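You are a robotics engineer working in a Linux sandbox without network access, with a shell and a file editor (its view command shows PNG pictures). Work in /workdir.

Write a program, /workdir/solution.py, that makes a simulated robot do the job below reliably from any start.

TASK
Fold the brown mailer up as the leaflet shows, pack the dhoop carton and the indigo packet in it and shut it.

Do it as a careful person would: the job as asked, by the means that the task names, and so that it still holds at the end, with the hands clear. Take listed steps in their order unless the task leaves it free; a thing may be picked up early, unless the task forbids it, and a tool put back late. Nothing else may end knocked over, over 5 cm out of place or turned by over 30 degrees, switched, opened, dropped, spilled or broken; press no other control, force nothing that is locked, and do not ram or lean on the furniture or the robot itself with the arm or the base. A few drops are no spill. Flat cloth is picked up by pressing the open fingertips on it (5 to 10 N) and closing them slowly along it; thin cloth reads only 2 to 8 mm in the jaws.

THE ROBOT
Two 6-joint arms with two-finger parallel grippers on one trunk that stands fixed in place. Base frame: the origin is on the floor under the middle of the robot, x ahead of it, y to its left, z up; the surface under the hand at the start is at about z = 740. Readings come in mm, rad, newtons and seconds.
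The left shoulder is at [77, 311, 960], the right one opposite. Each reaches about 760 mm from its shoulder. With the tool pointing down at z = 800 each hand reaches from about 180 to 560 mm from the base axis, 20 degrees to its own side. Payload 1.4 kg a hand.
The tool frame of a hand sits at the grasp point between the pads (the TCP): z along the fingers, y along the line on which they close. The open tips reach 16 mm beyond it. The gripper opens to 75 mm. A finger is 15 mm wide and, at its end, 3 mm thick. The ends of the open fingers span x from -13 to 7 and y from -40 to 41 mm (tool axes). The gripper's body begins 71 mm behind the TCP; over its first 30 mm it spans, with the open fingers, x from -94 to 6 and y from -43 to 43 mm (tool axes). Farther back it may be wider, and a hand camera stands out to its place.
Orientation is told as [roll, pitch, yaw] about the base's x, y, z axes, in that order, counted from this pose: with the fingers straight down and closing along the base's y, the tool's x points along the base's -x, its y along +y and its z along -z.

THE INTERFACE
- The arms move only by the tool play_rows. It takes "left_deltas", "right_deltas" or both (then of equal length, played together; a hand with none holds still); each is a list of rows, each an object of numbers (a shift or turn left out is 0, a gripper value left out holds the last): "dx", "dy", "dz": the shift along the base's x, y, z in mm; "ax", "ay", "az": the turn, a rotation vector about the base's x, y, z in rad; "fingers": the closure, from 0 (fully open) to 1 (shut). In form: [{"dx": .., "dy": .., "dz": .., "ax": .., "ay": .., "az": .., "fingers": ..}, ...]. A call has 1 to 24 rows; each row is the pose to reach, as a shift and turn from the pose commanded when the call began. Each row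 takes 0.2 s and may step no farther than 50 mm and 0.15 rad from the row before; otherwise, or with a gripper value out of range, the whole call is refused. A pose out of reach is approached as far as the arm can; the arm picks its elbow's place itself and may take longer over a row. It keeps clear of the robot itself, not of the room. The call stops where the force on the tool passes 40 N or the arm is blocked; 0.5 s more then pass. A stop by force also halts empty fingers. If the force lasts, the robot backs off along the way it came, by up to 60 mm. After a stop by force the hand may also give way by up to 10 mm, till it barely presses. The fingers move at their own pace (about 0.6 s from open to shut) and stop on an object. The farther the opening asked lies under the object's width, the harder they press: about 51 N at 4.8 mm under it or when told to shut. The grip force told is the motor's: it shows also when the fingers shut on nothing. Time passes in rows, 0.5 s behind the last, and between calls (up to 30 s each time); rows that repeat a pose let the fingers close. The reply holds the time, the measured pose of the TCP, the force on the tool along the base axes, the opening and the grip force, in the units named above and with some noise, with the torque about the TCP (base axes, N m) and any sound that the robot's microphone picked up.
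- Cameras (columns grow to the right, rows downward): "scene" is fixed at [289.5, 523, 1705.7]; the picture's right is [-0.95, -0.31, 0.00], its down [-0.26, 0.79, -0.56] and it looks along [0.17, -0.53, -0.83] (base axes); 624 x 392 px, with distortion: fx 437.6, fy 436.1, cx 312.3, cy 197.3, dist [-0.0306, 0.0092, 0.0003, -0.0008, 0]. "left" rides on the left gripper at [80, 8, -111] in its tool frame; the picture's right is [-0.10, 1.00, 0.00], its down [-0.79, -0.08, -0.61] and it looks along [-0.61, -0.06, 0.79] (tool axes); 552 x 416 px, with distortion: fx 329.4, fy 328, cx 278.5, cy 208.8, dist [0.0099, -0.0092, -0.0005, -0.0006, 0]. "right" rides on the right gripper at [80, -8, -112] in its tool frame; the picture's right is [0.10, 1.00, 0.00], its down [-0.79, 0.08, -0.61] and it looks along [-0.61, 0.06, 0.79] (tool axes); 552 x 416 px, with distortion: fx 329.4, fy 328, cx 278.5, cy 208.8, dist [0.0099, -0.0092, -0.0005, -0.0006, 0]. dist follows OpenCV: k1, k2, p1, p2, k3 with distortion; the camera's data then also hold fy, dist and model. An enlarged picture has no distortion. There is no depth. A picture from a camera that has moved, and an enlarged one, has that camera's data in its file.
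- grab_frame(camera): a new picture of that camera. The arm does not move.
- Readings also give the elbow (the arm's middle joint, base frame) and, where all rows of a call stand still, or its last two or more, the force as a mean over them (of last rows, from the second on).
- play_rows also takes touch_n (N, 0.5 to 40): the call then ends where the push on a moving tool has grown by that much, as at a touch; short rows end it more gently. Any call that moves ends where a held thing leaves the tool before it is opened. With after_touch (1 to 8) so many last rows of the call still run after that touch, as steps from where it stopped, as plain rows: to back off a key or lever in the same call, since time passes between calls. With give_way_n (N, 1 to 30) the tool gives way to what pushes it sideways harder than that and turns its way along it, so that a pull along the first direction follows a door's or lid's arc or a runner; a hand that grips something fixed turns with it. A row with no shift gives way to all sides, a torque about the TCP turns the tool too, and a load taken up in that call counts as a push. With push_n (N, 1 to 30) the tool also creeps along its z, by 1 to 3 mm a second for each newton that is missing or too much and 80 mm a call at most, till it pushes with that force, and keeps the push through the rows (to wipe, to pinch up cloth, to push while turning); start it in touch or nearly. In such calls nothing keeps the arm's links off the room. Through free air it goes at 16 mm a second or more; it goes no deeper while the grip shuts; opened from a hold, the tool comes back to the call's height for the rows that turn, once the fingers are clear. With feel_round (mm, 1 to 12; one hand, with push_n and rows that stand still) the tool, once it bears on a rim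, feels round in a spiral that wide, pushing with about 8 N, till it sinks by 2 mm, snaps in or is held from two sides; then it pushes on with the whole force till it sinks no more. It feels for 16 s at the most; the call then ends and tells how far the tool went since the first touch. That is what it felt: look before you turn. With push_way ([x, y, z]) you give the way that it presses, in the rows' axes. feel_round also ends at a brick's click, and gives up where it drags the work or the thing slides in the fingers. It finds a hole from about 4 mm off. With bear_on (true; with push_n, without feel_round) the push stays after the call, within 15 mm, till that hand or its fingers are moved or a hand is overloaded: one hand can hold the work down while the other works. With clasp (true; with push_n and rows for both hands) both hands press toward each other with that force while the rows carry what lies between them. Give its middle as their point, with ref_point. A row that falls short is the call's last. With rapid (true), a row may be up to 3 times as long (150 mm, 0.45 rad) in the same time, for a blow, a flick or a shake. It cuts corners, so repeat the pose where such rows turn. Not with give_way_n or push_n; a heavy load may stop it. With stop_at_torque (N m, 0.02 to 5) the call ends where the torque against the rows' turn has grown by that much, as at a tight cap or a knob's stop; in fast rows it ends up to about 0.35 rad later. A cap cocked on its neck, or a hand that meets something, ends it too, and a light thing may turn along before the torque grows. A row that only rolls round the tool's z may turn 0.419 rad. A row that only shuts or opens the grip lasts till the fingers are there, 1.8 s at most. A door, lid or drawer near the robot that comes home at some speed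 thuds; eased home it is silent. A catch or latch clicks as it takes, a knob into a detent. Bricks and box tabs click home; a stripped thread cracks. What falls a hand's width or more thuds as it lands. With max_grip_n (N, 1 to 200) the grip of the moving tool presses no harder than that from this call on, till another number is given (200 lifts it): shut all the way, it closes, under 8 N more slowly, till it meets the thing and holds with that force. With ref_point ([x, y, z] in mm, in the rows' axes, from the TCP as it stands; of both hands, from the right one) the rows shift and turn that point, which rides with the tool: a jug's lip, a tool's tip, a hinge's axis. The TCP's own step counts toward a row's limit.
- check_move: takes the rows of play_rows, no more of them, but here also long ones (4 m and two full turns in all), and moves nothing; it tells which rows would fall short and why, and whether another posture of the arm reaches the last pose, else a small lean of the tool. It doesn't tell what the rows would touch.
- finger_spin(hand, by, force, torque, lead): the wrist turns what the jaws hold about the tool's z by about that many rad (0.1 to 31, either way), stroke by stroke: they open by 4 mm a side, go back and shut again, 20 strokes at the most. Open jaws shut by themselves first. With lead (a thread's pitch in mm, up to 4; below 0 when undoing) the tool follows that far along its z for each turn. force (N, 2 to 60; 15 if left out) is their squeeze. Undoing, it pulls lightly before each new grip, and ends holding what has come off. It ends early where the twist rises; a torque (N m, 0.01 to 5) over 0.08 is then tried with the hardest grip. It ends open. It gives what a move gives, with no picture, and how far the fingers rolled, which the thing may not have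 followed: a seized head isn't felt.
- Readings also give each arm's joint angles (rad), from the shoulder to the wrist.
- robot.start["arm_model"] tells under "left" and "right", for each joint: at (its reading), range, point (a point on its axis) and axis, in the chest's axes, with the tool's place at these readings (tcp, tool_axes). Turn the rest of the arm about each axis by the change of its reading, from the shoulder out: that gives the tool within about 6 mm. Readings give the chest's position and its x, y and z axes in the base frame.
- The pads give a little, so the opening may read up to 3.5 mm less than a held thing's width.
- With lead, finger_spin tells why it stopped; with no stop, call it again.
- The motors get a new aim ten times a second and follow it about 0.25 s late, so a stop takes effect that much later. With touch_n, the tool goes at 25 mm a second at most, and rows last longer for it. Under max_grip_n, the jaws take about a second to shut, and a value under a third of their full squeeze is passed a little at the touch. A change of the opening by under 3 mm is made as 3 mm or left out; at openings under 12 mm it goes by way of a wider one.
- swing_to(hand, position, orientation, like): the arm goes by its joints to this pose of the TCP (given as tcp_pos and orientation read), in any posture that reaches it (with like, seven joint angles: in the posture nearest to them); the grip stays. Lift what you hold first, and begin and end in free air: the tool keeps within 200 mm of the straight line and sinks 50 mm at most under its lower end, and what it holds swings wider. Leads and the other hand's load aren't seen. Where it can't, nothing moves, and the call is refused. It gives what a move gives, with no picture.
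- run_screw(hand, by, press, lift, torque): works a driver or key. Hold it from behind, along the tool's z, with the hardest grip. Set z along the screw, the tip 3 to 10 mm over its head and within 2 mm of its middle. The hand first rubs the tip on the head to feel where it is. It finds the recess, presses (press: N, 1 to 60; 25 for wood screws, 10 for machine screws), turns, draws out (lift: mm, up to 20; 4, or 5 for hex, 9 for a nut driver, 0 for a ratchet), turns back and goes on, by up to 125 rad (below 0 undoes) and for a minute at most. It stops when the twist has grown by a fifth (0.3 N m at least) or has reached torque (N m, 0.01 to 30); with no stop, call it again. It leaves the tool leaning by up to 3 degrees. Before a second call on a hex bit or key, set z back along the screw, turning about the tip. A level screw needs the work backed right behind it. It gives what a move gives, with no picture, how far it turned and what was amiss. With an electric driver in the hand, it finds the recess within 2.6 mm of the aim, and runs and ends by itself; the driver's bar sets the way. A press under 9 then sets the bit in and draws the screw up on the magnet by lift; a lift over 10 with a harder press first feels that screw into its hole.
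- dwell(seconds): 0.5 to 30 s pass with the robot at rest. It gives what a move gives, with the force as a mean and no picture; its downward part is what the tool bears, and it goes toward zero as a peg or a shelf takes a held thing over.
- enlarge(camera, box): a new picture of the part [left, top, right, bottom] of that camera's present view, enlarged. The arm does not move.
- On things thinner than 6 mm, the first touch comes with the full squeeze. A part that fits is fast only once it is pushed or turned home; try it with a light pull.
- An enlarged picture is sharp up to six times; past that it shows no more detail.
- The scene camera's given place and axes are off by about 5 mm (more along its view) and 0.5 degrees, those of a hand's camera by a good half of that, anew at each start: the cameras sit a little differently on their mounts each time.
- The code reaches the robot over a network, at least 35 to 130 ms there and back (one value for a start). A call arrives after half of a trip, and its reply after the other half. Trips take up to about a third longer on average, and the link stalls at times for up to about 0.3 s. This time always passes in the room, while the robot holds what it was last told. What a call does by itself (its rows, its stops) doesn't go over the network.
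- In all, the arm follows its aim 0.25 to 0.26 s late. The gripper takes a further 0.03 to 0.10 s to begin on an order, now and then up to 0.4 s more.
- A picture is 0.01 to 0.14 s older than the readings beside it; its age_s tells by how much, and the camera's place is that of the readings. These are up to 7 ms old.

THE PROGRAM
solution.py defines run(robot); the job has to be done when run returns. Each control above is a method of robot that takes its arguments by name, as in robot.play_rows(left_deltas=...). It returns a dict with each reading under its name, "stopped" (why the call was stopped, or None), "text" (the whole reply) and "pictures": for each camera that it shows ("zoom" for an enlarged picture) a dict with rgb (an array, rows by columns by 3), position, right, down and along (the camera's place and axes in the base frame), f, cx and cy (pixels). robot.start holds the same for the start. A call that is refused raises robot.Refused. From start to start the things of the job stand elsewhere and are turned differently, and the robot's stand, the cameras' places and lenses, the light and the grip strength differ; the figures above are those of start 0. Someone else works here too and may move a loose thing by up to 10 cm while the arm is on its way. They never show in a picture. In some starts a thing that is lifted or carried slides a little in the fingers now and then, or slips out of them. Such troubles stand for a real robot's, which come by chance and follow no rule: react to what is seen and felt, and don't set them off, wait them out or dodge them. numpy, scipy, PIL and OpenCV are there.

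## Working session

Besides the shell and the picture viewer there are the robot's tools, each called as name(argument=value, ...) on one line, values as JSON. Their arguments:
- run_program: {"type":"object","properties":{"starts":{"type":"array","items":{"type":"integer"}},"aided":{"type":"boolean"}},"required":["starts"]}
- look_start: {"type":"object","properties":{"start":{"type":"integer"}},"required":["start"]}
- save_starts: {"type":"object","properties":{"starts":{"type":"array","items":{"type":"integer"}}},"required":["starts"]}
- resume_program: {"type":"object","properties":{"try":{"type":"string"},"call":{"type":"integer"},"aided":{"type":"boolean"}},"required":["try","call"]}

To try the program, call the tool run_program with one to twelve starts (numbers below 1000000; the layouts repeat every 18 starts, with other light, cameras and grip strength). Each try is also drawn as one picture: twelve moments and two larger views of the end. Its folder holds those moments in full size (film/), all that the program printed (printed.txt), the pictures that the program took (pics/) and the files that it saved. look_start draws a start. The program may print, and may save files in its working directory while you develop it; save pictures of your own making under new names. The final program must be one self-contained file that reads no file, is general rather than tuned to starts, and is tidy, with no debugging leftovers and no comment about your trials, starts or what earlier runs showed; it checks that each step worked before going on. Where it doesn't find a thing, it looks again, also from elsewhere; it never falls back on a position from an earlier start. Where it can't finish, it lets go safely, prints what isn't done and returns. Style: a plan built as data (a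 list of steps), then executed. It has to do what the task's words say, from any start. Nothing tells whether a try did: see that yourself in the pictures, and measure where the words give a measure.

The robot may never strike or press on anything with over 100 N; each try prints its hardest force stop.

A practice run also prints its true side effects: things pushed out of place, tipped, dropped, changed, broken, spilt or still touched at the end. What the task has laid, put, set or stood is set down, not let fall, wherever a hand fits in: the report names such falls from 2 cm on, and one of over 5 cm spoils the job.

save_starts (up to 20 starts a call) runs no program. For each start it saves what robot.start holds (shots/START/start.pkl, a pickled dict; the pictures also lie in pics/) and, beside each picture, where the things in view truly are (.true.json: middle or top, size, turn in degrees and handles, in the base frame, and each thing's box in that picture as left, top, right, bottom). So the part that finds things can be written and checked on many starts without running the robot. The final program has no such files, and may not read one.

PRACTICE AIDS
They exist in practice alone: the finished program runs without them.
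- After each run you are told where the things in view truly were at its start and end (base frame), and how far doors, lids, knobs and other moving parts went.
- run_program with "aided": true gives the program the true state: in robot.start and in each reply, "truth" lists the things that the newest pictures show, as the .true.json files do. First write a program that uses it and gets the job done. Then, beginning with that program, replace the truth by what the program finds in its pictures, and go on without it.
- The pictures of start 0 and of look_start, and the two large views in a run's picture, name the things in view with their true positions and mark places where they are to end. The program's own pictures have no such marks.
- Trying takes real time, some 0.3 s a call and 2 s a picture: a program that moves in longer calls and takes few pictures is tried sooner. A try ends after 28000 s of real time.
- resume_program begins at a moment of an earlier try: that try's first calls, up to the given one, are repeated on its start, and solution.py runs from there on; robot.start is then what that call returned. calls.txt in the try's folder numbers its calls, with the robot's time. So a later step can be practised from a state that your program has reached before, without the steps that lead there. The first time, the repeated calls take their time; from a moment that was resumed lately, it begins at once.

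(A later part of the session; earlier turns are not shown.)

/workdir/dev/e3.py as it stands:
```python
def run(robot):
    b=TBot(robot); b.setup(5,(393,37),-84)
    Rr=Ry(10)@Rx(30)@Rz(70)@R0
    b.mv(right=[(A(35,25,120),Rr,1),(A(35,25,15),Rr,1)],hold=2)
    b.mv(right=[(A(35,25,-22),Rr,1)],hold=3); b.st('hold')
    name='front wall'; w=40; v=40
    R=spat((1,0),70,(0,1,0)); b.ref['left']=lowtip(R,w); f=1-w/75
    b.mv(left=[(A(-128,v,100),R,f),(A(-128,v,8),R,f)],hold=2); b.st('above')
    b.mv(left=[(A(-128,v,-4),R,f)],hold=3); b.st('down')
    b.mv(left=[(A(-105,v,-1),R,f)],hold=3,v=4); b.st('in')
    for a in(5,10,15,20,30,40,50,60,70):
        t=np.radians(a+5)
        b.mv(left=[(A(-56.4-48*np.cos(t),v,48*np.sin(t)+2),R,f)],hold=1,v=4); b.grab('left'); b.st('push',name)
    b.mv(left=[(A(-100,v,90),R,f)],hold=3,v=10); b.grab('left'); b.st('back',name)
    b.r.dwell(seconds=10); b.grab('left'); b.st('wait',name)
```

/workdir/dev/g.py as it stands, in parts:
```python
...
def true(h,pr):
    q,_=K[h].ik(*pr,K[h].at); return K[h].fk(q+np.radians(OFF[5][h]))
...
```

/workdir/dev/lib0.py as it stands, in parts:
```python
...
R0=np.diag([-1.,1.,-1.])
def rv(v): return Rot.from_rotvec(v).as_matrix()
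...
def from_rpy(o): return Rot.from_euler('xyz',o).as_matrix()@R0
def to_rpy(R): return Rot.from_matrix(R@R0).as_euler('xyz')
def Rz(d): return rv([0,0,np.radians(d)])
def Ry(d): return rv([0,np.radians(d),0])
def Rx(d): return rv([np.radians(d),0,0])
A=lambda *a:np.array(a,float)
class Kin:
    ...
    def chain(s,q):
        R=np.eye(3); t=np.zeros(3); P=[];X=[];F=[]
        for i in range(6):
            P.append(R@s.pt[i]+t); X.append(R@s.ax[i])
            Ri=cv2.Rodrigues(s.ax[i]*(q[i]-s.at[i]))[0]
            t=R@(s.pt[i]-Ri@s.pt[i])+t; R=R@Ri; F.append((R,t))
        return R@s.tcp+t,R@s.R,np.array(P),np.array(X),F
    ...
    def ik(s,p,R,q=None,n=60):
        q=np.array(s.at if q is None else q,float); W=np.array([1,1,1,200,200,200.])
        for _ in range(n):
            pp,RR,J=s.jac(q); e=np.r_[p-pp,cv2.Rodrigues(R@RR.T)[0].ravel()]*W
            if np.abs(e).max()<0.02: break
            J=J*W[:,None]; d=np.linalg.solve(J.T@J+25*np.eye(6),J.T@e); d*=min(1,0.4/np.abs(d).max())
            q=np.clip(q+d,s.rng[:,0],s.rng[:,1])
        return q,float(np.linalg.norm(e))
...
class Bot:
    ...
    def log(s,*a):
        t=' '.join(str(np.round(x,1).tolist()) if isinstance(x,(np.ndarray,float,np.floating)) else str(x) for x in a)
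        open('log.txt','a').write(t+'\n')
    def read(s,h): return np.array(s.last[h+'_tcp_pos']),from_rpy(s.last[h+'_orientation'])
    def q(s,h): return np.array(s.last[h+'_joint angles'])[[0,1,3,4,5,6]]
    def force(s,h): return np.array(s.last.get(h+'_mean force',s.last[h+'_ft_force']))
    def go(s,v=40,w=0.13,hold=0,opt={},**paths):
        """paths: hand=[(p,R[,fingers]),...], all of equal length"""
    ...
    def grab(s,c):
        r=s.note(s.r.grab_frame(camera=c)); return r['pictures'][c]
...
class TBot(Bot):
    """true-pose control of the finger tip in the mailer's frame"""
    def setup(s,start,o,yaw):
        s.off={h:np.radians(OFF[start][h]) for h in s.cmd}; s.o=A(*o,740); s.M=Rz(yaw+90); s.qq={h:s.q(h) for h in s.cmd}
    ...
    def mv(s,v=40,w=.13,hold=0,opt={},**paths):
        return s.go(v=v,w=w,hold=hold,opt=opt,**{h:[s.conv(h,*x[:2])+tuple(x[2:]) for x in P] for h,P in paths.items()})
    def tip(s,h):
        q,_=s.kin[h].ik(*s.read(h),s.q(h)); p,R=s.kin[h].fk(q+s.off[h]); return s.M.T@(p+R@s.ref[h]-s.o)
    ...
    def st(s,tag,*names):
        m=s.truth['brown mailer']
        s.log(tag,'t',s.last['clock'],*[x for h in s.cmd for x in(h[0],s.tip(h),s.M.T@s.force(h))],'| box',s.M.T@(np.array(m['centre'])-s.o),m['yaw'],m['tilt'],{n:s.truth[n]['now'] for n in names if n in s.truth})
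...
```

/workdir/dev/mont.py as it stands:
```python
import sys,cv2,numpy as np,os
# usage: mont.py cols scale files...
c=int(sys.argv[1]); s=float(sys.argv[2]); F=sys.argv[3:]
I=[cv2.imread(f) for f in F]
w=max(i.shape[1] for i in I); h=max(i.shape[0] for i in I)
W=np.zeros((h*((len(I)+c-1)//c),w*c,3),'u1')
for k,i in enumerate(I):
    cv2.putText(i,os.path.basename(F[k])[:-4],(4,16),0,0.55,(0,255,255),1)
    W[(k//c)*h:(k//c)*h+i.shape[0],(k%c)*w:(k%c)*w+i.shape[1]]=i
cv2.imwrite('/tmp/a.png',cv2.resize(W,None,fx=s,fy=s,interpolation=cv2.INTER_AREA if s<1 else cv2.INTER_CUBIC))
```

```bash
cd /workdir; d=$(ls -d runs/* | tail -1); cp $d/probe.pkl dev/probe_arm.pkl; cat > dev/fitcol.py <<'E'
import sys,re; sys.path.insert(0,'dev')
from lib0 import *
from scipy.optimize import least_squares
np.set_printoptions(suppress=True,linewidth=200,precision=1)
def first(t,key):
    m=re.search(r'\(row (\d+): ([^;]*); short by ([\d.]+)',t)
    return (int(m[1]),float(m[3])) if m and key in m[2] else None
def spheres(k,q):
    p,R,P,X,F=k.chain(q); T=lambda *a:p+R@A(*a)
    ax=X[4]; w=T(-44.6,0,-166)   # j5 axis meets the tool axis
    ax=ax*np.sign((P[4]-w)@ax)
    G=[([T(0,0,10),T(-4,0,-2)],7),([T(-12,0,-22),T(-30,0,-30)],15),([T(-20,0,-55),T(-45,0,-55),T(-70,0,-60)],24),
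       ([T(x,y,-76) for x in(-10,-45,-80) for y in(-28,0,28)],16),([T(-44.6,0,z) for z in(-100,-125,-150,-175)],31),
       ([T(80,0,-118)],16),([T(x,0,-120) for x in(0,20,40,60)],6),([w+ax*45,w+ax*65],32),
       ([P[3],(P[3]+w+ax*55)/2+ax*20],38),([P[3]+(P[2]-P[3])*t for t in(.15,.3,.45,.6,.8)],36)]
    return np.array([c for g,r in G for c in g]),np.array([r for g,r in G for c in g],float),np.array([i for i,(g,r) in enumerate(G) for c in g])
if __name__=='__main__':
    o,m,q0=pickle.load(open('dev/probe_arm.pkl','rb')); K={h:Kin(m[h],A(0,0,960.2)) for h in m}; D=[]
    for L,qr,t in o:
        f=first(t,'other arm')
        if not f or f[0]<2: continue
        p,R=L[f[0]-1]; q,e=K['left'].ik(p+A(0,min(f[1],14),0),R,q0['left'])
        if e>1: continue
        a,ra,ga=spheres(K['left'],q); c,rc,gc=spheres(K['right'],qr); D.append(np.linalg.norm(a[:,None]-c[None],axis=2)-ra[:,None]-rc[None])
    D=np.array(D); print(len(D),len(o)); mn=D.reshape(len(D),-1); print('raw',np.percentile(mn.min(1),[2,10,25,50,75,90,98]))
    i=mn.argmin(1); A_,B_=ga[i//len(ga)],ga[i%len(ga)]
    for g in range(10): s=(A_==g)|(B_==g); print(g,s.sum(),np.percentile(mn.min(1)[s],[10,50,90]) if s.any() else '')
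    r=least_squares(lambda x:np.r_[(D-x[ga][:,None]-x[ga][None]).reshape(len(D),-1).min(1),(x-5)*.5],np.zeros(10),loss='soft_l1',f_scale=4); print(r.x,np.percentile(r.fun[:-10],[2,10,25,50,75,90,98]))
    o,m,q0=pickle.load(open('dev/probe_body.pkl','rb')); k=Kin(m['left'],A(0,0,960.2)); out=[]
    for P,t in o[300:]:
        f=first(t,'body')
        if not f or f[0]<2: continue
        p,R=P['left'][f[0]-1]; q,e=k.ik(p+A(min(f[1],11),0,0),R,q0['left']); a,ra,ga=spheres(k,q); out.append((a,ra))
    def sd(x,a,ra):
        d=np.stack([a[:,0]-x[0],np.maximum(a[:,2]-x[2],x[1]-a[:,2])],1); return (np.linalg.norm(np.maximum(d,0),axis=1)+np.minimum(d.max(1),0)-ra).min()
    r=least_squares(lambda x:[sd(x,*s) for s in out],[150,880,920],loss='soft_l1',f_scale=3); print(len(out),r.x,np.percentile(r.fun,[2,10,25,50,75,90,98]))
E
python3 dev/fitcol.py
```

```text
329 432
raw [-32.9 -26.4 -16.8  -3.    6.2  11.4  18.4]
0 7 [-18.9  -9.5  -4.9]
1 22 [-27.8  -8.3   4.4]
2 99 [-30.4 -18.5   5.2]
3 171 [-26.2  -6.7   8.3]
4 36 [-32.7 -12.5   7.5]
5 44 [-27.3  -3.3   7.4]
6 15 [-21.2 -11.5   2.2]
7 127 [-2.9  5.7 15.2]
8 51 [-5.   2.7 16.9]
9 9 [-13.8   7.3  15.7]
[  0.1 -10.6 -19.6  -7.1 -24.5  -7.2  -2.8   5.5  -1.3   7.1] [-14.4  -9.3  -4.9  -0.1   5.3  12.2  15.9]
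102 [164.1 781.2 862.4] [-8.5 -5.1 -3.1  0.3  2.6  7.  46. ]
```

```bash
cd /workdir
cat > dev/dry.py <<'E'
import sys,os,json; sys.path.insert(0,'/workdir/dev')
from lib0 import *
from fitcol import spheres
n=sys.argv[1]; st=pickle.load(open(f'/workdir/shots/{n}/start.pkl','rb')); st['truth']=json.load(open(f'/workdir/shots/{n}/pics/000_scene.true.json'))['things']
class Fake:
    Refused=Exception
    def __init__(s):
        s.start=st; s.r=dict(st); s.K={h:Kin(st['arm_model'][h],A(0,0,960.2)) for h in('left','right')}; s.q={h:s.K[h].at for h in s.K}; s.n=0
    def play_rows(s,**k):
        s.n+=1; H=[h for h in s.K if h+'_deltas' in k]; base={h:(np.array(s.r[h+'_tcp_pos']),from_rpy(s.r[h+'_orientation'])) for h in H}; s.r=dict(s.r); w=[1e9,0,1e9,1e9,None]
        for i in range(len(k[H[0]+'_deltas'])):
            for h in H:
                d=k[h+'_deltas'][i]; p=base[h][0]+[d.get(x,0) for x in('dx','dy','dz')]; R=rv([d.get(x,0) for x in('ax','ay','az')])@base[h][1]
                s.q[h],e=s.K[h].ik(p,R,s.q[h]); w[1]=max(w[1],e); s.r[h+'_tcp_pos']=p; s.r[h+'_orientation']=to_rpy(R); s.r[h+'_joint angles']=np.insert(s.q[h],2,0)
                w[3]=min(w[3],np.degrees(np.minimum(s.q[h]-s.K[h].rng[:,0],s.K[h].rng[:,1]-s.q[h]).min()))
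            (a,ra,ga),(c,rc,gc)=[spheres(s.K[h],s.q[h]) for h in s.K]; D=np.linalg.norm(a[:,None]-c[None],axis=2)-ra[:,None]-rc[None]
            if D.min()<w[0]: w[0]=D.min(); i,j=np.unravel_index(D.argmin(),D.shape); w[4]=(int(ga[i]),int(gc[j]))
            for a,r in((a,ra),(c,rc)):
                d=np.stack([a[:,0]-164,np.maximum(a[:,2]-862,781-a[:,2])],1); w[2]=min(w[2],(np.linalg.norm(np.maximum(d,0),axis=1)+np.minimum(d.max(1),0)-r).min())
        if w[0]<15 or w[1]>1 or w[2]<8 or w[3]<3: print('call',s.n,'arms %.0f ik %.0f body %.0f lim %.0f'%tuple(w[:4]),w[4])
        return s.r
    def dwell(s,**k): s.n+=1; return s.r
    def grab_frame(s,camera): s.n+=1; return {'pictures':st['pictures'],'truth':st['truth']}
    def enlarge(s,camera,box): s.n+=1; return {'pictures':{'zoom':st['pictures'][camera]}}
os.makedirs('/tmp/dry',exist_ok=True); os.chdir('/tmp/dry'); open('log.txt','w')
g={}; exec(open('/workdir/solution.py').read(),g); f=Fake(); g['run'](f); print('calls',f.n); os.system('grep IK log.txt | head')
E
sed -i 's/Rr=Ry(10)@Rx(30)@Rz(70)@R0/Rr=Rx(48)@Rz(0)@R0/; s/A(35,25,/A(20,20,/g; s/R=spat((1,0),70,(0,1,0))/R=Rx(-15)@spat((1,0),70,(0,1,0))/' dev/e3.py; cat dev/lib0.py dev/e3.py > solution.py; python3 dev/dry.py 5
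```

```text
calls 27
```

run_program(starts=[5], aided=true)

```text
start 5: the program ran to its end; ended at 38 s after 27 calls; force stops 0; side effects: order box is still touched; picture: runs/012_start5/film.png
truly, at the start (base frame, mm): brown mailer middle [393.0, 37.0, 741.0], turned -84.0 degrees; dhoop carton middle [391.0, 367.0, 749.0], turned 173.0 degrees; brown mailer inside top [397.0, 37.0, 743.0], turned -84.0 degrees; indigo packet middle [427.0, -303.0, 751.0], turned -109.0 degrees; brown mailer left wall top middle [376.0, 198.0, 741.0], turned to 0.0 degrees (shut 90.0, open 0.0); brown mailer left inner wall middle [373.0, 233.0, 741.0], turned to 0.0 degrees (shut 90.0, open 0.0); brown mailer left outer wall middle [380.0, 162.0, 741.0], turned to -0.0 degrees (shut 90.0, open 0.0); brown mailer left front ear middle [294.0, 142.0, 741.0], turned to -0.0 degrees (shut 90.0, open 0.0); brown mailer right front ear middle [317.0, -86.0, 741.0], turned to -0.0 degrees (shut 90.0, open 0.0); brown mailer left back ear middle [468.0, 160.0, 741.0], turned to 0.0 degrees (shut 90.0, open 0.0); brown mailer front wall middle [304.0, 28.0, 741.0], turned to 0.0 degrees (shut 90.0, open 0.0); brown mailer right outer wall middle [406.0, -88.0, 741.0], turned to -0.0 degrees (shut 90.0, open 0.0); brown mailer right wall top middle [409.0, -124.0, 741.0], turned to 0.0 degrees (shut 90.0, open 0.0); brown mailer right inner wall middle [413.0, -159.0, 741.0], turned to 0.0 degrees (shut 90.0, open 0.0); brown mailer back wall middle [481.0, 46.0, 741.0], turned to -0.0 degrees (shut 90.0, open 0.0); brown mailer left lid wing middle [558.0, 161.0, 741.0], turned to 0.0 degrees (shut 90.0, open 0.0)
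truly, at the end (base frame, mm): brown mailer middle [396.0, 39.0, 741.0], turned -85.0 degrees; dhoop carton middle [391.0, 367.0, 749.0], turned 173.0 degrees; brown mailer inside top [400.0, 39.0, 743.0], turned -85.0 degrees; indigo packet middle [427.0, -303.0, 751.0], turned -109.0 degrees; brown mailer back wall middle [485.0, 46.0, 741.0], turned to -0.0 degrees (shut 90.0, open 0.0); brown mailer front wall middle [308.0, 31.0, 741.0], turned to -0.0 degrees (shut 90.0, open 0.0); brown mailer left outer wall middle [385.0, 164.0, 741.0], turned to 0.0 degrees (shut 90.0, open 0.0); brown mailer left back ear middle [474.0, 161.0, 742.0], turned to 0.0 degrees (shut 90.0, open 0.0); brown mailer left front ear middle [299.0, 146.0, 742.0], turned to 0.0 degrees (shut 90.0, open 0.0); brown mailer right outer wall middle [407.0, -87.0, 741.0], turned to -0.0 degrees (shut 90.0, open 0.0); brown mailer right back ear middle [494.0, -68.0, 742.0], turned to 0.0 degrees (shut 90.0, open 0.0); brown mailer lid middle [572.0, 54.0, 741.0], turned to 0.0 degrees (shut 90.0, open 0.0); brown mailer left wall top middle [382.0, 200.0, 741.0], turned to 0.0 degrees (shut 90.0, open 0.0); brown mailer right front ear middle [319.0, -84.0, 742.0], turned to 0.0 degrees (shut 90.0, open 0.0); brown mailer right wall top middle [411.0, -123.0, 741.0], turned to 0.0 degrees (shut 90.0, open 0.0); brown mailer left lid wing middle [563.0, 160.0, 742.0], turned to 0.0 degrees (shut 90.0, open 0.0)
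truly, parts that move: brown mailer left wall top turns from 90 (shut) to 0 (open) degrees: 0 at the start, 0 to 0 on the way, 0 at the end; brown mailer left inner wall turns from 90 (shut) to 0 (open) degrees: 0 at the start, 0 to 0 on the way, -0 at the end; brown mailer left outer wall turns from 90 (shut) to 0 (open) degrees: -0 at the start, -0 to -0 on the way, 0 at the end; brown mailer left front ear turns from 90 (shut) to 0 (open) degrees: -0 at the start, -0 to -0 on the way, 0 at the end; brown mailer right front ear turns from 90 (shut) to 0 (open) degrees: -0 at the start, -0 to -0 on the way, 0 at the end; brown mailer left back ear turns from 90 (shut) to 0 (open) degrees: 0 at the start, 0 to 0 on the way, 0 at the end; brown mailer front wall turns from 90 (shut) to 0 (open) degrees: 0 at the start, 0 to 0 on the way, -0 at the end; brown mailer right outer wall turns from 90 (shut) to 0 (open) degrees: -0 at the start, -0 to -0 on the way, -0 at the end
```

```bash
cd /workdir; d=$(ls -d runs/* | tail -1); sed -E '3,$s/ r \[[^|]*\|/ |/' $d/log.txt; python3 dev/mont.py 5 0.6 $(ls $d/pics/*left.png | tail -10)
```

```text
hold t 4.4 l [-35.9, 166.2, 217.4] [-0.4, 0.1, -0.1] r [28.3, 30.7, 7.0] [-1.7, -1.4, 6.6] | box [0.1, 1.0, 1.0] -84.0 0 {}
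above t 8.4 l [-128.0, 43.4, 8.9] [0.1, 0.1, 1.3] r [28.2, 30.8, 7.1] [0.6, -0.5, 5.5] | box [0.1, 1.0, 1.0] -84.0 0 {}
down t 9.8 l [-127.3, 42.7, 3.4] [-3.4, 3.3, 13.3] | box [0.1, 1.0, 1.0] -84.0 0 {}
in t 12.2 l [-125.1, 43.9, 3.1] [-9.0, 3.3, 14.1] | box [0.1, 1.0, 1.0] -84.0 0 {}
push t 13.6 l [-115.8, 43.7, 7.6] [-1.0, -0.2, -1.3] | box [3.2, 1.7, 1.0] -85.0 0 {'front wall': -0.0}
push t 14.9 l [-108.9, 41.6, 10.5] [0.2, 0.3, -1.5] | box [3.2, 1.7, 1.0] -85.0 0 {'front wall': -0.0}
push t 16.2 l [-106.5, 38.8, 15.4] [1.2, -0.4, -1.0] | box [3.2, 1.7, 1.0] -85.0 0 {'front wall': -0.0}
push t 17.5 l [-102.9, 38.9, 20.7] [1.4, -3.5, -3.0] | box [3.2, 1.7, 1.0] -85.0 0 {'front wall': -0.0}
push t 19.0 l [-99.3, 39.6, 26.9] [-0.7, 0.8, -1.8] | box [3.2, 1.7, 1.0] -85.0 0 {'front wall': -0.0}
push t 20.5 l [-92.0, 40.7, 33.6] [-0.7, -0.7, -0.9] | box [3.2, 1.7, 1.0] -85.0 0 {'front wall': -0.0}
push t 22.0 l [-83.8, 41.6, 39.1] [-0.7, -0.6, -1.0] | box [3.2, 1.7, 1.0] -85.0 0 {'front wall': -0.0}
push t 23.5 l [-77.4, 42.3, 43.1] [-0.7, -1.0, -0.8] | box [3.2, 1.7, 1.0] -85.0 0 {'front wall': -0.0}
push t 25.0 l [-69.6, 40.4, 47.6] [-2.2, 2.4, 0.6] | box [3.2, 1.7, 1.0] -85.0 0 {'front wall': -0.0}
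back t 27.5 l [-100.7, 40.1, 87.9] [1.4, -0.4, -1.4] | box [3.2, 1.7, 1.0] -85.0 0 {'front wall': -0.0}
wait t 27.5 l [-100.7, 40.1, 87.9] [1.4, -0.4, -1.4] | box [3.2, 1.7, 1.0] -85.0 0 {'front wall': -0.0}
```

View /tmp/a.png

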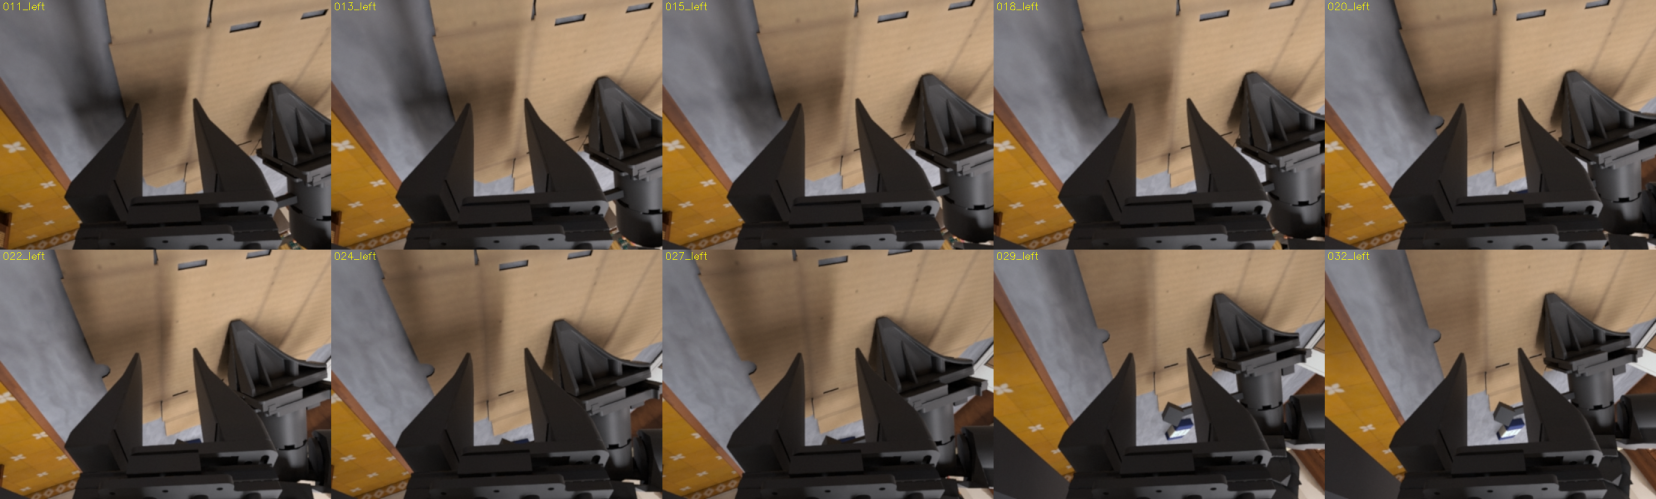

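```bash
cd /workdir; cat > dev/e5.py <<'E'
def run(robot):
    b=TBot(robot); b.setup(5,(393,37),-84)
    name='front wall'; v=30; Rb=Rz(-90)@R0
    Rr=lambda a:Ry(a)@Rb
    b.ref['left']=A(0,38,16)*np.array([1,np.sign(Rb[0,1]),1])
    b.mv(left=[(A(-50,v,100),Rr(-2),0),(A(-50,v,12),Rr(-2),0)],hold=2); b.st('above')
    b.mv(left=[(A(-50,v,-4),Rr(-2),0)],hold=3); b.grab('left'); b.st('down')
    b.mv(left=[(A(-50,v,-4),Rr(-2),1)],hold=8,opt=dict(max_grip_n=5)); b.grab('left'); b.st('shut'); b.log(b.last['left_width'],b.last['left_grip_force'])
    b.ref['left']=b.ref['left']*A(1,35/38,1)
    for a in(3,8,15,25,35,45):
        b.mv(left=[(A(-53,v,-8),Rr(a))],hold=1,w=.05); b.grab('left'); b.st('roll %d'%a,name); b.log(b.last['left_width'],b.last['left_grip_force'])
    b.mv(left=[(A(-53,v,0),Rr(a),0)],hold=3,v=10); b.grab('left'); b.st('open',name)
    b.mv(left=[(A(-70,v,100),Rr(a),0)],hold=3,v=10); b.grab('left'); b.st('back',name)
    b.r.dwell(seconds=10); b.grab('left'); b.st('wait',name)
E
cat dev/lib0.py dev/e5.py > solution.py; sed -i "s/s.r\[h+'_tcp_pos'\]=p;/s.r[h+'_tcp_pos']=p;/" dev/dry.py; python3 dev/dry.py 5
```

```text
IK left 42.1 [-53.0, 30.0, -8.0] [35.2, 76.4, 44.8, 88.0, 62.3, -58.3]
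IK left 47.9 [-53.0, 30.0, 0.0] [35.2, 75.5, 44.7, 88.0, 62.3, -58.3]
IK left 141.7 [-70.0, 30.0, 100.0] [36.6, 65.6, 36.6, 88.0, 61.4, -57.0]
call 1 arms -16 ik 0 body 94 lim 15 (8, 3)
call 16 arms 94 ik 0 body 150 lim 1 (9, 3)
call 18 arms 108 ik 0 body 150 lim 1 (9, 3)
call 20 arms 68 ik 0 body 150 lim 1 (9, 7)
calls 23
```

run_program(starts=[5], aided=true)

```text
start 5: the program ran to its end; ended at 29 s after 23 calls; force stops 0; side effects: none; picture: runs/013_start5/film.png
truly, at the start (base frame, mm): brown mailer middle [393.0, 37.0, 741.0], turned -84.0 degrees; dhoop carton middle [391.0, 367.0, 749.0], turned 173.0 degrees; brown mailer inside top [397.0, 37.0, 743.0], turned -84.0 degrees; indigo packet middle [427.0, -303.0, 751.0], turned -109.0 degrees; brown mailer left wall top middle [376.0, 198.0, 741.0], turned to 0.0 degrees (shut 90.0, open 0.0); brown mailer left inner wall middle [373.0, 233.0, 741.0], turned to 0.0 degrees (shut 90.0, open 0.0); brown mailer left outer wall middle [380.0, 162.0, 741.0], turned to -0.0 degrees (shut 90.0, open 0.0); brown mailer left front ear middle [294.0, 142.0, 741.0], turned to -0.0 degrees (shut 90.0, open 0.0); brown mailer right front ear middle [317.0, -86.0, 741.0], turned to -0.0 degrees (shut 90.0, open 0.0); brown mailer left back ear middle [468.0, 160.0, 741.0], turned to 0.0 degrees (shut 90.0, open 0.0); brown mailer front wall middle [304.0, 28.0, 741.0], turned to 0.0 degrees (shut 90.0, open 0.0); brown mailer right outer wall middle [406.0, -88.0, 741.0], turned to -0.0 degrees (shut 90.0, open 0.0); brown mailer right wall top middle [409.0, -124.0, 741.0], turned to 0.0 degrees (shut 90.0, open 0.0); brown mailer right inner wall middle [413.0, -159.0, 741.0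], turned to 0.0 degrees (shut 90.0, open 0.0); brown mailer back wall middle [481.0, 46.0, 741.0], turned to -0.0 degrees (shut 90.0, open 0.0); brown mailer left lid wing middle [558.0, 161.0, 741.0], turned to 0.0 degrees (shut 90.0, open 0.0)
truly, at the end (base frame, mm): brown mailer middle [416.0, 23.0, 742.0], turned -83.0 degrees; dhoop carton middle [391.0, 367.0, 749.0], turned 173.0 degrees; brown mailer inside top [420.0, 23.0, 743.0], turned -83.0 degrees; indigo packet middle [427.0, -303.0, 751.0], turned -109.0 degrees; brown mailer front wall middle [327.0, 13.0, 742.0], turned to 0.1 degrees (shut 90.0, open 0.0); brown mailer right outer wall middle [430.0, -102.0, 742.0], turned to 0.1 degrees (shut 90.0, open 0.0); brown mailer back wall middle [504.0, 33.0, 741.0], turned to -0.0 degrees (shut 90.0, open 0.0); brown mailer right front ear middle [342.0, -102.0, 742.0], turned to 0.1 degrees (shut 90.0, open 0.0); brown mailer right wall top middle [434.0, -138.0, 742.0], turned to 0.0 degrees (shut 90.0, open 0.0); brown mailer right back ear middle [516.0, -82.0, 742.0], turned to 0.0 degrees (shut 90.0, open 0.0); brown mailer left outer wall middle [401.0, 148.0, 742.0], turned to 0.1 degrees (shut 90.0, open 0.0); brown mailer left front ear middle [315.0, 127.0, 742.0], turned to 0.1 degrees (shut 90.0, open 0.0); brown mailer right inner wall middle [438.0, -173.0, 742.0], turned to 0.0 degrees (shut 90.0, open 0.0); brown mailer left back ear middle [489.0, 147.0, 742.0], turned to 0.3 degrees (shut 90.0, open 0.0); brown mailer left wall top middle [397.0, 184.0, 742.0], turned to 0.0 degrees (shut 90.0, open 0.0); brown mailer lid middle [591.0, 43.0, 742.0], turned to 0.0 degrees (shut 90.0, open 0.0)
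truly, parts that move: brown mailer left wall top turns from 90 (shut) to 0 (open) degrees: 0 at the start, 0 to 0 on the way, 0 at the end; brown mailer left inner wall turns from 90 (shut) to 0 (open) degrees: 0 at the start, 0 to 0 on the way, 0 at the end; brown mailer left outer wall turns from 90 (shut) to 0 (open) degrees: -0 at the start, -0 to 0.2 on the way, 0.1 at the end; brown mailer left front ear turns from 90 (shut) to 0 (open) degrees: -0 at the start, -0 to 0.1 on the way, 0.1 at the end; brown mailer right front ear turns from 90 (shut) to 0 (open) degrees: -0 at the start, -0 to 0.1 on the way, 0.1 at the end; brown mailer left back ear turns from 90 (shut) to 0 (open) degrees: 0 at the start, 0 to 0.3 on the way, 0.3 at the end; brown mailer front wall turns from 90 (shut) to 0 (open) degrees: 0 at the start, 0 to 0.1 on the way, 0.1 at the end; brown mailer right outer wall turns from 90 (shut) to 0 (open) degrees: -0 at the start, -0 to 0.1 on the way, 0.1 at the end
```

```bash
cd /workdir; d=$(ls -d runs/* | tail -1); sed -E 's/ r \[[^|]*\|/ |/' $d/log.txt; python3 dev/mont.py 5 0.6 $(ls $d/pics/*left.png | tail -10)
```

```text
  >> left hand out of reach, approached as far as the arm can: row 10 (row 10: the arm would meet the other arm; short by 9.0 mm and 0.07 rad)
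above t 2.6 l [-40.9, 74.3, 126.2] [-0.5, 0.3, -0.1] | box [0.0, 0.0, 1.0] -84.0 0 {}
  >> left hand out of reach, approached as far as the arm can: row 1 (row 1: the arm would meet the other arm; short by 32.0 mm and 0.07 rad)
down t 3.4 l [-40.7, 72.6, 124.9] [3.3, -3.2, 0.2] | box [0.0, 0.0, 1.0] -84.0 0 {}
  >> left hand out of reach, approached as far as the arm can: row 1 (row 1: the arm would meet the other arm; short by 35.0 mm and 0.087 rad)
shut t 4.8 l [-41.4, 73.7, 124.3] [-2.7, 2.5, 0.5] | box [0.0, 0.0, 1.0] -84.0 0 {}
57.1 0.0
  >> left hand out of reach, approached as far as the arm can: row 1 (row 1: the arm would meet the other arm; short by 20.0 mm and 0.052 rad)
roll 3 t 5.7 l [-43.8, 72.0, 124.4] [2.5, -1.8, 0.4] | box [0.0, 0.0, 1.0] -84.0 0 {'front wall': 0.0}
45.1 0.0
  >> left hand out of reach, approached as far as the arm can: row 1 (row 1: the arm would meet the other arm; short by 16.0 mm and 0.035 rad)
roll 8 t 6.6 l [-43.6, 71.8, 123.8] [1.3, -0.8, 0.0] | box [0.0, 0.0, 1.0] -84.0 0 {'front wall': 0.0}
30.0 0.0
  >> left hand out of reach, approached as far as the arm can: row 5 (row 5: the arm would meet the other arm; short by 4.0 mm and 0.017 rad)
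roll 15 t 8.2 l [-47.5, 50.5, 56.0] [-4.9, 5.0, 1.2] | box [0.0, 0.0, 1.0] -84.0 0 {'front wall': 0.0}
0.2 0.0
  >> left hand out of reach, approached as far as the arm can: row 1 (row 1: the arm would meet the other arm; short by 8.0 mm and 0.052 rad)
roll 25 t 9.1 l [-48.0, 50.1, 55.9] [-1.1, 1.9, 0.3] | box [0.0, 0.0, 1.0] -84.0 0 {'front wall': 0.0}
0.2 0.1
  >> left hand out of reach, approached as far as the arm can: row 1 (row 1: the arm would meet the other arm; short by 4.0 mm and 0.035 rad)
roll 35 t 10.1 l [-48.3, 49.9, 55.6] [-0.5, 1.6, 0.5] | box [0.0, 0.0, 1.0] -84.0 0 {'front wall': 0.0}
0.2 0.0
IK left 42.1 [-53.0, 30.0, -8.0] [35.2, 76.4, 44.8, 88.0, 62.3, -58.3]
roll 45 t 13.5 l [-25.5, 7.3, -15.1] [-12.7, 10.5, 7.5] | box [4.4, -5.5, 1.0] -84.0 0 {'front wall': 0.0}
0.0 0.1
IK left 47.9 [-53.0, 30.0, 0.0] [35.2, 75.5, 44.7, 88.0, 62.3, -58.3]
open t 15.0 l [-22.4, -6.6, 6.5] [-9.4, 5.5, 10.3] | box [21.4, -16.3, 1.0] -83.0 0 {'front wall': 0.1}
IK left 141.7 [-70.0, 30.0, 100.0] [36.6, 65.6, 36.6, 88.0, 61.4, -57.0]
back t 18.7 l [19.4, -49.3, 74.6] [-3.5, 2.6, -0.7] | box [21.4, -16.3, 2.0] -83.0 0 {'front wall': 0.1}
wait t 18.7 l [19.4, -49.3, 74.6] [-3.5, 2.6, -0.7] | box [21.4, -16.3, 2.0] -83.0 0 {'front wall': 0.1}
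```

View /tmp/a.png

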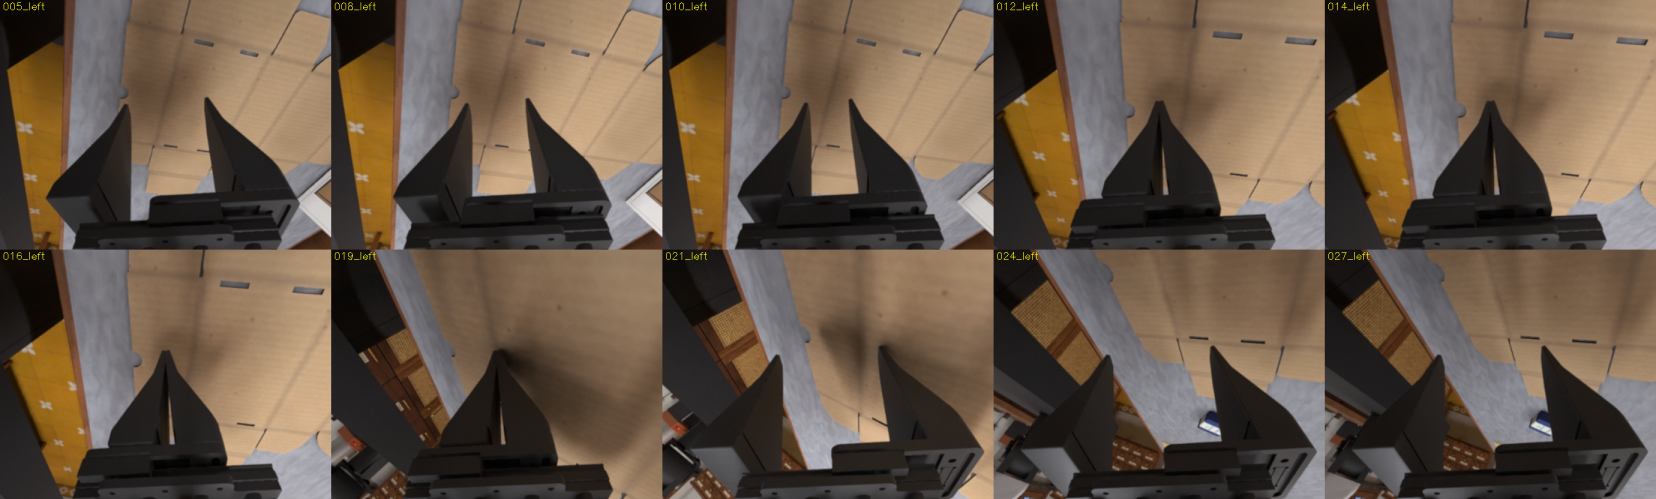

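```bash
cd /workdir
sed -i "s/    name='front wall'; v=30;/    b.go(right=[(A(300,-400,950),R0)])\n&/; s/35,45)/35)/; s/A(-70,v,100),Rr(a)/A(-70,v,100),Rr(10)/" dev/e5.py; cat dev/lib0.py dev/e5.py > solution.py; python3 dev/dry.py 5
```

```text
calls 22
```

run_program(starts=[5], aided=true)

```text
start 5: the program ran to its end; ended at 39 s after 22 calls; force stops 0; side effects: none; picture: runs/014_start5/film.png
truly, at the start (base frame, mm): brown mailer middle [393.0, 37.0, 741.0], turned -84.0 degrees; dhoop carton middle [391.0, 367.0, 749.0], turned 173.0 degrees; brown mailer inside top [397.0, 37.0, 743.0], turned -84.0 degrees; indigo packet middle [427.0, -303.0, 751.0], turned -109.0 degrees; brown mailer left wall top middle [376.0, 198.0, 741.0], turned to 0.0 degrees (shut 90.0, open 0.0); brown mailer left inner wall middle [373.0, 233.0, 741.0], turned to 0.0 degrees (shut 90.0, open 0.0); brown mailer left outer wall middle [380.0, 162.0, 741.0], turned to -0.0 degrees (shut 90.0, open 0.0); brown mailer left front ear middle [294.0, 142.0, 741.0], turned to -0.0 degrees (shut 90.0, open 0.0); brown mailer right front ear middle [317.0, -86.0, 741.0], turned to -0.0 degrees (shut 90.0, open 0.0); brown mailer left back ear middle [468.0, 160.0, 741.0], turned to 0.0 degrees (shut 90.0, open 0.0); brown mailer front wall middle [304.0, 28.0, 741.0], turned to 0.0 degrees (shut 90.0, open 0.0); brown mailer right outer wall middle [406.0, -88.0, 741.0], turned to -0.0 degrees (shut 90.0, open 0.0); brown mailer right wall top middle [409.0, -124.0, 741.0], turned to 0.0 degrees (shut 90.0, open 0.0); brown mailer right inner wall middle [413.0, -159.0, 741.0], turned to 0.0 degrees (shut 90.0, open 0.0); brown mailer back wall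 middle [481.0, 46.0, 741.0], turned to -0.0 degrees (shut 90.0, open 0.0); brown mailer left lid wing middle [558.0, 161.0, 741.0], turned to 0.0 degrees (shut 90.0, open 0.0)
truly, at the end (base frame, mm): brown mailer middle [400.0, 39.0, 742.0], turned -85.0 degrees; dhoop carton middle [391.0, 367.0, 749.0], turned 173.0 degrees; brown mailer inside top [404.0, 39.0, 743.0], turned -85.0 degrees; indigo packet middle [427.0, -303.0, 751.0], turned -109.0 degrees; brown mailer front wall middle [311.0, 30.0, 742.0], turned to 0.0 degrees (shut 90.0, open 0.0); brown mailer left front ear middle [301.0, 145.0, 742.0], turned to 0.0 degrees (shut 90.0, open 0.0); brown mailer left outer wall middle [388.0, 164.0, 742.0], turned to 0.0 degrees (shut 90.0, open 0.0); brown mailer right front ear middle [323.0, -84.0, 742.0], turned to 0.0 degrees (shut 90.0, open 0.0); brown mailer left wall top middle [384.0, 200.0, 742.0], turned to -0.0 degrees (shut 90.0, open 0.0); brown mailer right outer wall middle [412.0, -87.0, 742.0], turned to 0.0 degrees (shut 90.0, open 0.0); brown mailer back wall middle [488.0, 47.0, 742.0], turned to -0.0 degrees (shut 90.0, open 0.0); brown mailer left inner wall middle [381.0, 235.0, 742.0], turned to 0.0 degrees (shut 90.0, open 0.0); brown mailer left back ear middle [476.0, 162.0, 742.0], turned to 0.0 degrees (shut 90.0, open 0.0); brown mailer right wall top middle [415.0, -122.0, 742.0], turned to -0.0 degrees (shut 90.0, open 0.0); brown mailer right back ear middle [498.0, -67.0, 742.0], turned to 0.0 degrees (shut 90.0, open 0.0); brown mailer right inner wall middle [418.0, -157.0, 742.0], turned to 0.0 degrees (shut 90.0, open 0.0)
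truly, parts that move: brown mailer left wall top turns from 90 (shut) to 0 (open) degrees: 0 at the start, 0 to 0 on the way, -0 at the end; brown mailer left inner wall turns from 90 (shut) to 0 (open) degrees: 0 at the start, 0 to 0 on the way, 0 at the end; brown mailer left outer wall turns from 90 (shut) to 0 (open) degrees: -0 at the start, -0 to -0 on the way, 0 at the end; brown mailer left front ear turns from 90 (shut) to 0 (open) degrees: -0 at the start, -0 to -0 on the way, 0 at the end; brown mailer right front ear turns from 90 (shut) to 0 (open) degrees: -0 at the start, -0 to -0 on the way, 0 at the end; brown mailer left back ear turns from 90 (shut) to 0 (open) degrees: 0 at the start, 0 to 0 on the way, 0 at the end; brown mailer front wall turns from 90 (shut) to 0 (open) degrees: 0 at the start, 0 to 9.6 on the way, 0 at the end; brown mailer right outer wall turns from 90 (shut) to 0 (open) degrees: -0 at the start, -0 to -0 on the way, 0 at the end
```

```bash
cd /workdir; d=$(ls -d runs/* | tail -1); sed -E 's/ r \[[^|]*\|/ |/' $d/log.txt; python3 dev/mont.py 5 0.6 $(ls $d/pics/*left.png | tail -10)
```

```text
above t 6.4 l [-50.5, 28.4, 15.2] [-0.2, 0.4, 1.2] | box [0.0, 0.0, 1.0] -84.0 0 {}
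down t 7.8 l [-50.3, 27.9, 4.5] [-1.3, 0.8, 6.3] | box [0.0, 0.0, 2.0] -84.0 0 {}
shut t 15.1 l [-50.6, 27.7, 4.6] [-0.8, -0.1, 5.3] | box [6.0, -0.6, 2.0] -84.0 0 {}
59.0 3.9
roll 3 t 16.9 l [-54.5, 28.1, 4.2] [-2.7, -0.4, 5.7] | box [7.0, -0.7, 1.0] -84.0 0 {'front wall': 4.7}
55.9 6.2
roll 8 t 18.2 l [-54.7, 28.4, 4.1] [-6.1, 3.9, 7.1] | box [7.0, -0.7, 1.0] -84.0 0 {'front wall': 9.6}
55.9 6.1
roll 15 t 20.2 l [-52.8, 27.2, 1.0] [-2.1, 2.4, 4.4] | box [5.0, -0.5, 2.0] -84.0 0 {'front wall': 0.0}
39.3 0.2
roll 25 t 21.9 l [-51.1, 27.6, -3.7] [-2.4, 2.7, -0.3] | box [3.0, -0.3, 2.0] -84.0 0 {'front wall': 0.0}
15.1 0.1
roll 35 t 23.6 l [-52.7, 29.7, -6.3] [-1.7, 1.4, 0.8] | box [3.0, -0.3, 2.0] -84.0 0 {'front wall': -0.0}
0.4 0.1
open t 25.1 l [-65.8, 33.3, 8.7] [1.0, -2.0, 1.1] | box [7.2, 1.3, 2.0] -85.0 0 {'front wall': 0.0}
back t 28.4 l [-70.9, 32.3, 98.2] [2.1, -2.0, -0.5] | box [7.2, 1.3, 2.0] -85.0 0 {'front wall': 0.0}
wait t 28.4 l [-70.9, 32.3, 98.2] [2.1, -2.0, -0.5] | box [7.2, 1.3, 2.0] -85.0 0 {'front wall': 0.0}
```

View /tmp/a.png

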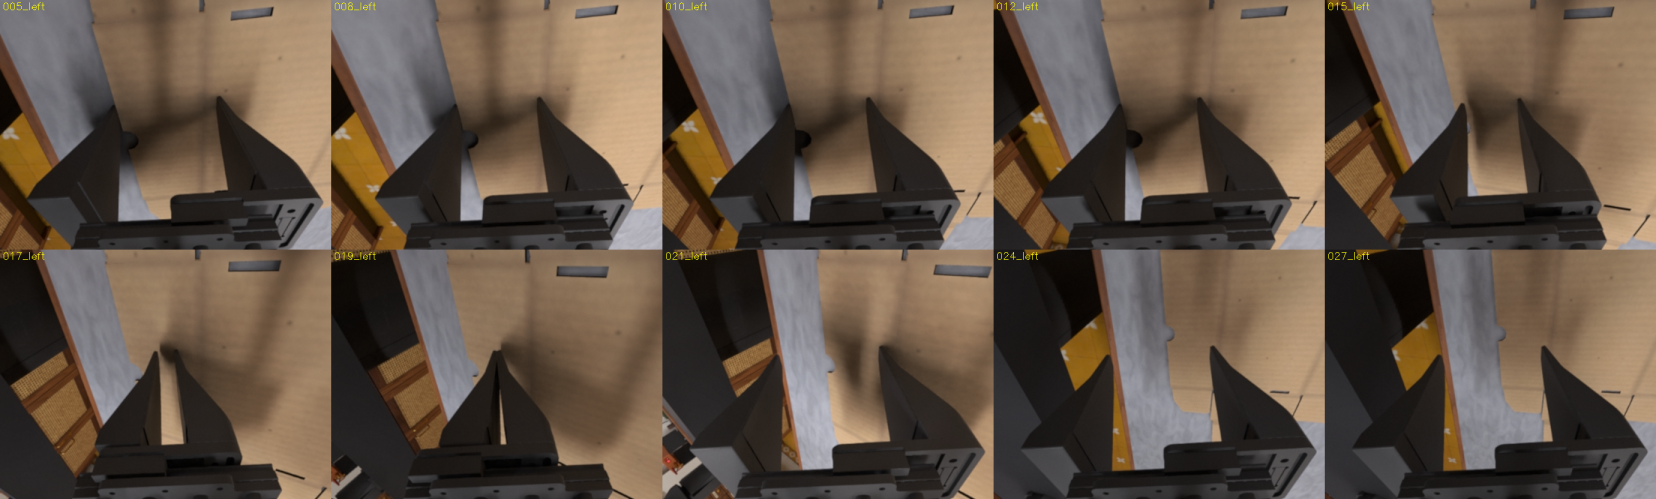

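```bash
cd /workdir; cat > dev/e6.py <<'E'
def run(robot):
    b=TBot(robot); b.setup(5,(393,37),-84); D=[]; rng=np.random.default_rng(0)
    b.go(right=[(A(300,-400,950),R0)])
    for R,p in((Rz(-90)@R0,A(-100,200,0)),(Rx(-30)@R0,A(110,230,0))):
        b.mv(left=[(p+A(0,0,100),R,1),(p+A(0,0,10),R,1)],hold=2)
        for k in range(14):
            d=A(rng.uniform(-6,6),rng.uniform(-6,6),-rng.uniform(8,22)); 
            b.mv(left=[(p+d,rv(rng.uniform(-.02,.02,3))@R,1)],hold=5)
            D.append((b.cmd['left'],b.read('left'),b.q('left'),b.force('left'),np.array(b.last['left_wrist_torque']),b.tip('left')))
        b.mv(left=[(p+A(0,0,100),R,1)])
    pickle.dump((D,robot.start['arm_model']),open('k.pkl','wb'))
E
cat dev/lib0.py dev/e6.py > solution.py; python3 dev/dry.py 5
```

```text
calls 33
```

run_program(starts=[5])

```text
start 5: the program ran to its end; ended at 63 s after 33 calls; force stops 1, the hardest at 40 N; side effects: none; picture: runs/015_start5/film.png
truly, at the start (base frame, mm): brown mailer middle [393.0, 37.0, 741.0], turned -84.0 degrees; dhoop carton middle [391.0, 367.0, 749.0], turned 173.0 degrees; brown mailer inside top [397.0, 37.0, 743.0], turned -84.0 degrees; indigo packet middle [427.0, -303.0, 751.0], turned -109.0 degrees; brown mailer left wall top middle [376.0, 198.0, 741.0], turned to 0.0 degrees (shut 90.0, open 0.0); brown mailer left inner wall middle [373.0, 233.0, 741.0], turned to 0.0 degrees (shut 90.0, open 0.0); brown mailer left outer wall middle [380.0, 162.0, 741.0], turned to -0.0 degrees (shut 90.0, open 0.0); brown mailer left front ear middle [294.0, 142.0, 741.0], turned to -0.0 degrees (shut 90.0, open 0.0); brown mailer right front ear middle [317.0, -86.0, 741.0], turned to -0.0 degrees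 (shut 90.0, open 0.0); brown mailer left back ear middle [468.0, 160.0, 741.0], turned to 0.0 degrees (shut 90.0, open 0.0); brown mailer front wall middle [304.0, 28.0, 741.0], turned to 0.0 degrees (shut 90.0, open 0.0); brown mailer right outer wall middle [406.0, -88.0, 741.0], turned to -0.0 degrees (shut 90.0, open 0.0); brown mailer right wall top middle [409.0, -124.0, 741.0], turned to 0.0 degrees (shut 90.0, open 0.0); brown mailer right inner wall middle [413.0, -159.0, 741.0], turned to 0.0 degrees (shut 90.0, open 0.0); brown mailer back wall middle [481.0, 46.0, 741.0], turned to -0.0 degrees (shut 90.0, open 0.0); brown mailer left lid wing middle [558.0, 161.0, 741.0], turned to 0.0 degrees (shut 90.0, open 0.0)
truly, at the end (base frame, mm): brown mailer middle [393.0, 37.0, 741.0], turned -84.0 degrees; dhoop carton middle [391.0, 367.0, 749.0], turned 173.0 degrees; brown mailer inside top [397.0, 37.0, 743.0], turned -84.0 degrees; indigo packet middle [427.0, -303.0, 751.0], turned -109.0 degrees; brown mailer left inner wall middle [373.0, 233.0, 741.0], turned to 0.0 degrees (shut 90.0, open 0.0); brown mailer left back ear middle [468.0, 160.0, 741.0], turned to 0.0 degrees (shut 90.0, open 0.0); brown mailer left wall top middle [376.0, 198.0, 741.0], turned to 0.0 degrees (shut 90.0, open 0.0); brown mailer left lid wing middle [558.0, 161.0, 741.0], turned to 0.0 degrees (shut 90.0, open 0.0); brown mailer left outer wall middle [380.0, 162.0, 741.0], turned to -0.0 degrees (shut 90.0, open 0.0); brown mailer left front ear middle [294.0, 142.0, 741.0], turned to -0.0 degrees (shut 90.0, open 0.0); brown mailer back wall middle [481.0, 46.0, 741.0], turned to -0.0 degrees (shut 90.0, open 0.0); brown mailer lid middle [568.0, 55.0, 741.0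], turned to -0.0 degrees (shut 90.0, open 0.0); brown mailer tuck flap middle [652.0, 64.0, 741.0], turned to -0.0 degrees (shut 90.0, open 0.0); brown mailer front wall middle [304.0, 28.0, 741.0], turned to 0.0 degrees (shut 90.0, open 0.0); brown mailer right inner wall middle [413.0, -159.0, 741.0], turned to 0.0 degrees (shut 90.0, open 0.0); mailer leaflet middle [780.0, 82.0, 873.0], turned -85.0 degrees
truly, parts that move: brown mailer left wall top turns from 90 (shut) to 0 (open) degrees: 0 at the start, 0 to 0 on the way, 0 at the end; brown mailer left inner wall turns from 90 (shut) to 0 (open) degrees: 0 at the start, 0 to 0 on the way, 0 at the end; brown mailer left outer wall turns from 90 (shut) to 0 (open) degrees: -0 at the start, -0 to -0 on the way, -0 at the end; brown mailer left front ear turns from 90 (shut) to 0 (open) degrees: -0 at the start, -0 to -0 on the way, -0 at the end; brown mailer right front ear turns from 90 (shut) to 0 (open) degrees: -0 at the start, -0 to -0 on the way, -0 at the end; brown mailer left back ear turns from 90 (shut) to 0 (open) degrees: 0 at the start, 0 to 0 on the way, 0 at the end; brown mailer front wall turns from 90 (shut) to 0 (open) degrees: 0 at the start, 0 to 0 on the way, 0 at the end; brown mailer right outer wall turns from 90 (shut) to 0 (open) degrees: -0 at the start, -0 to -0 on the way, -0 at the end
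```

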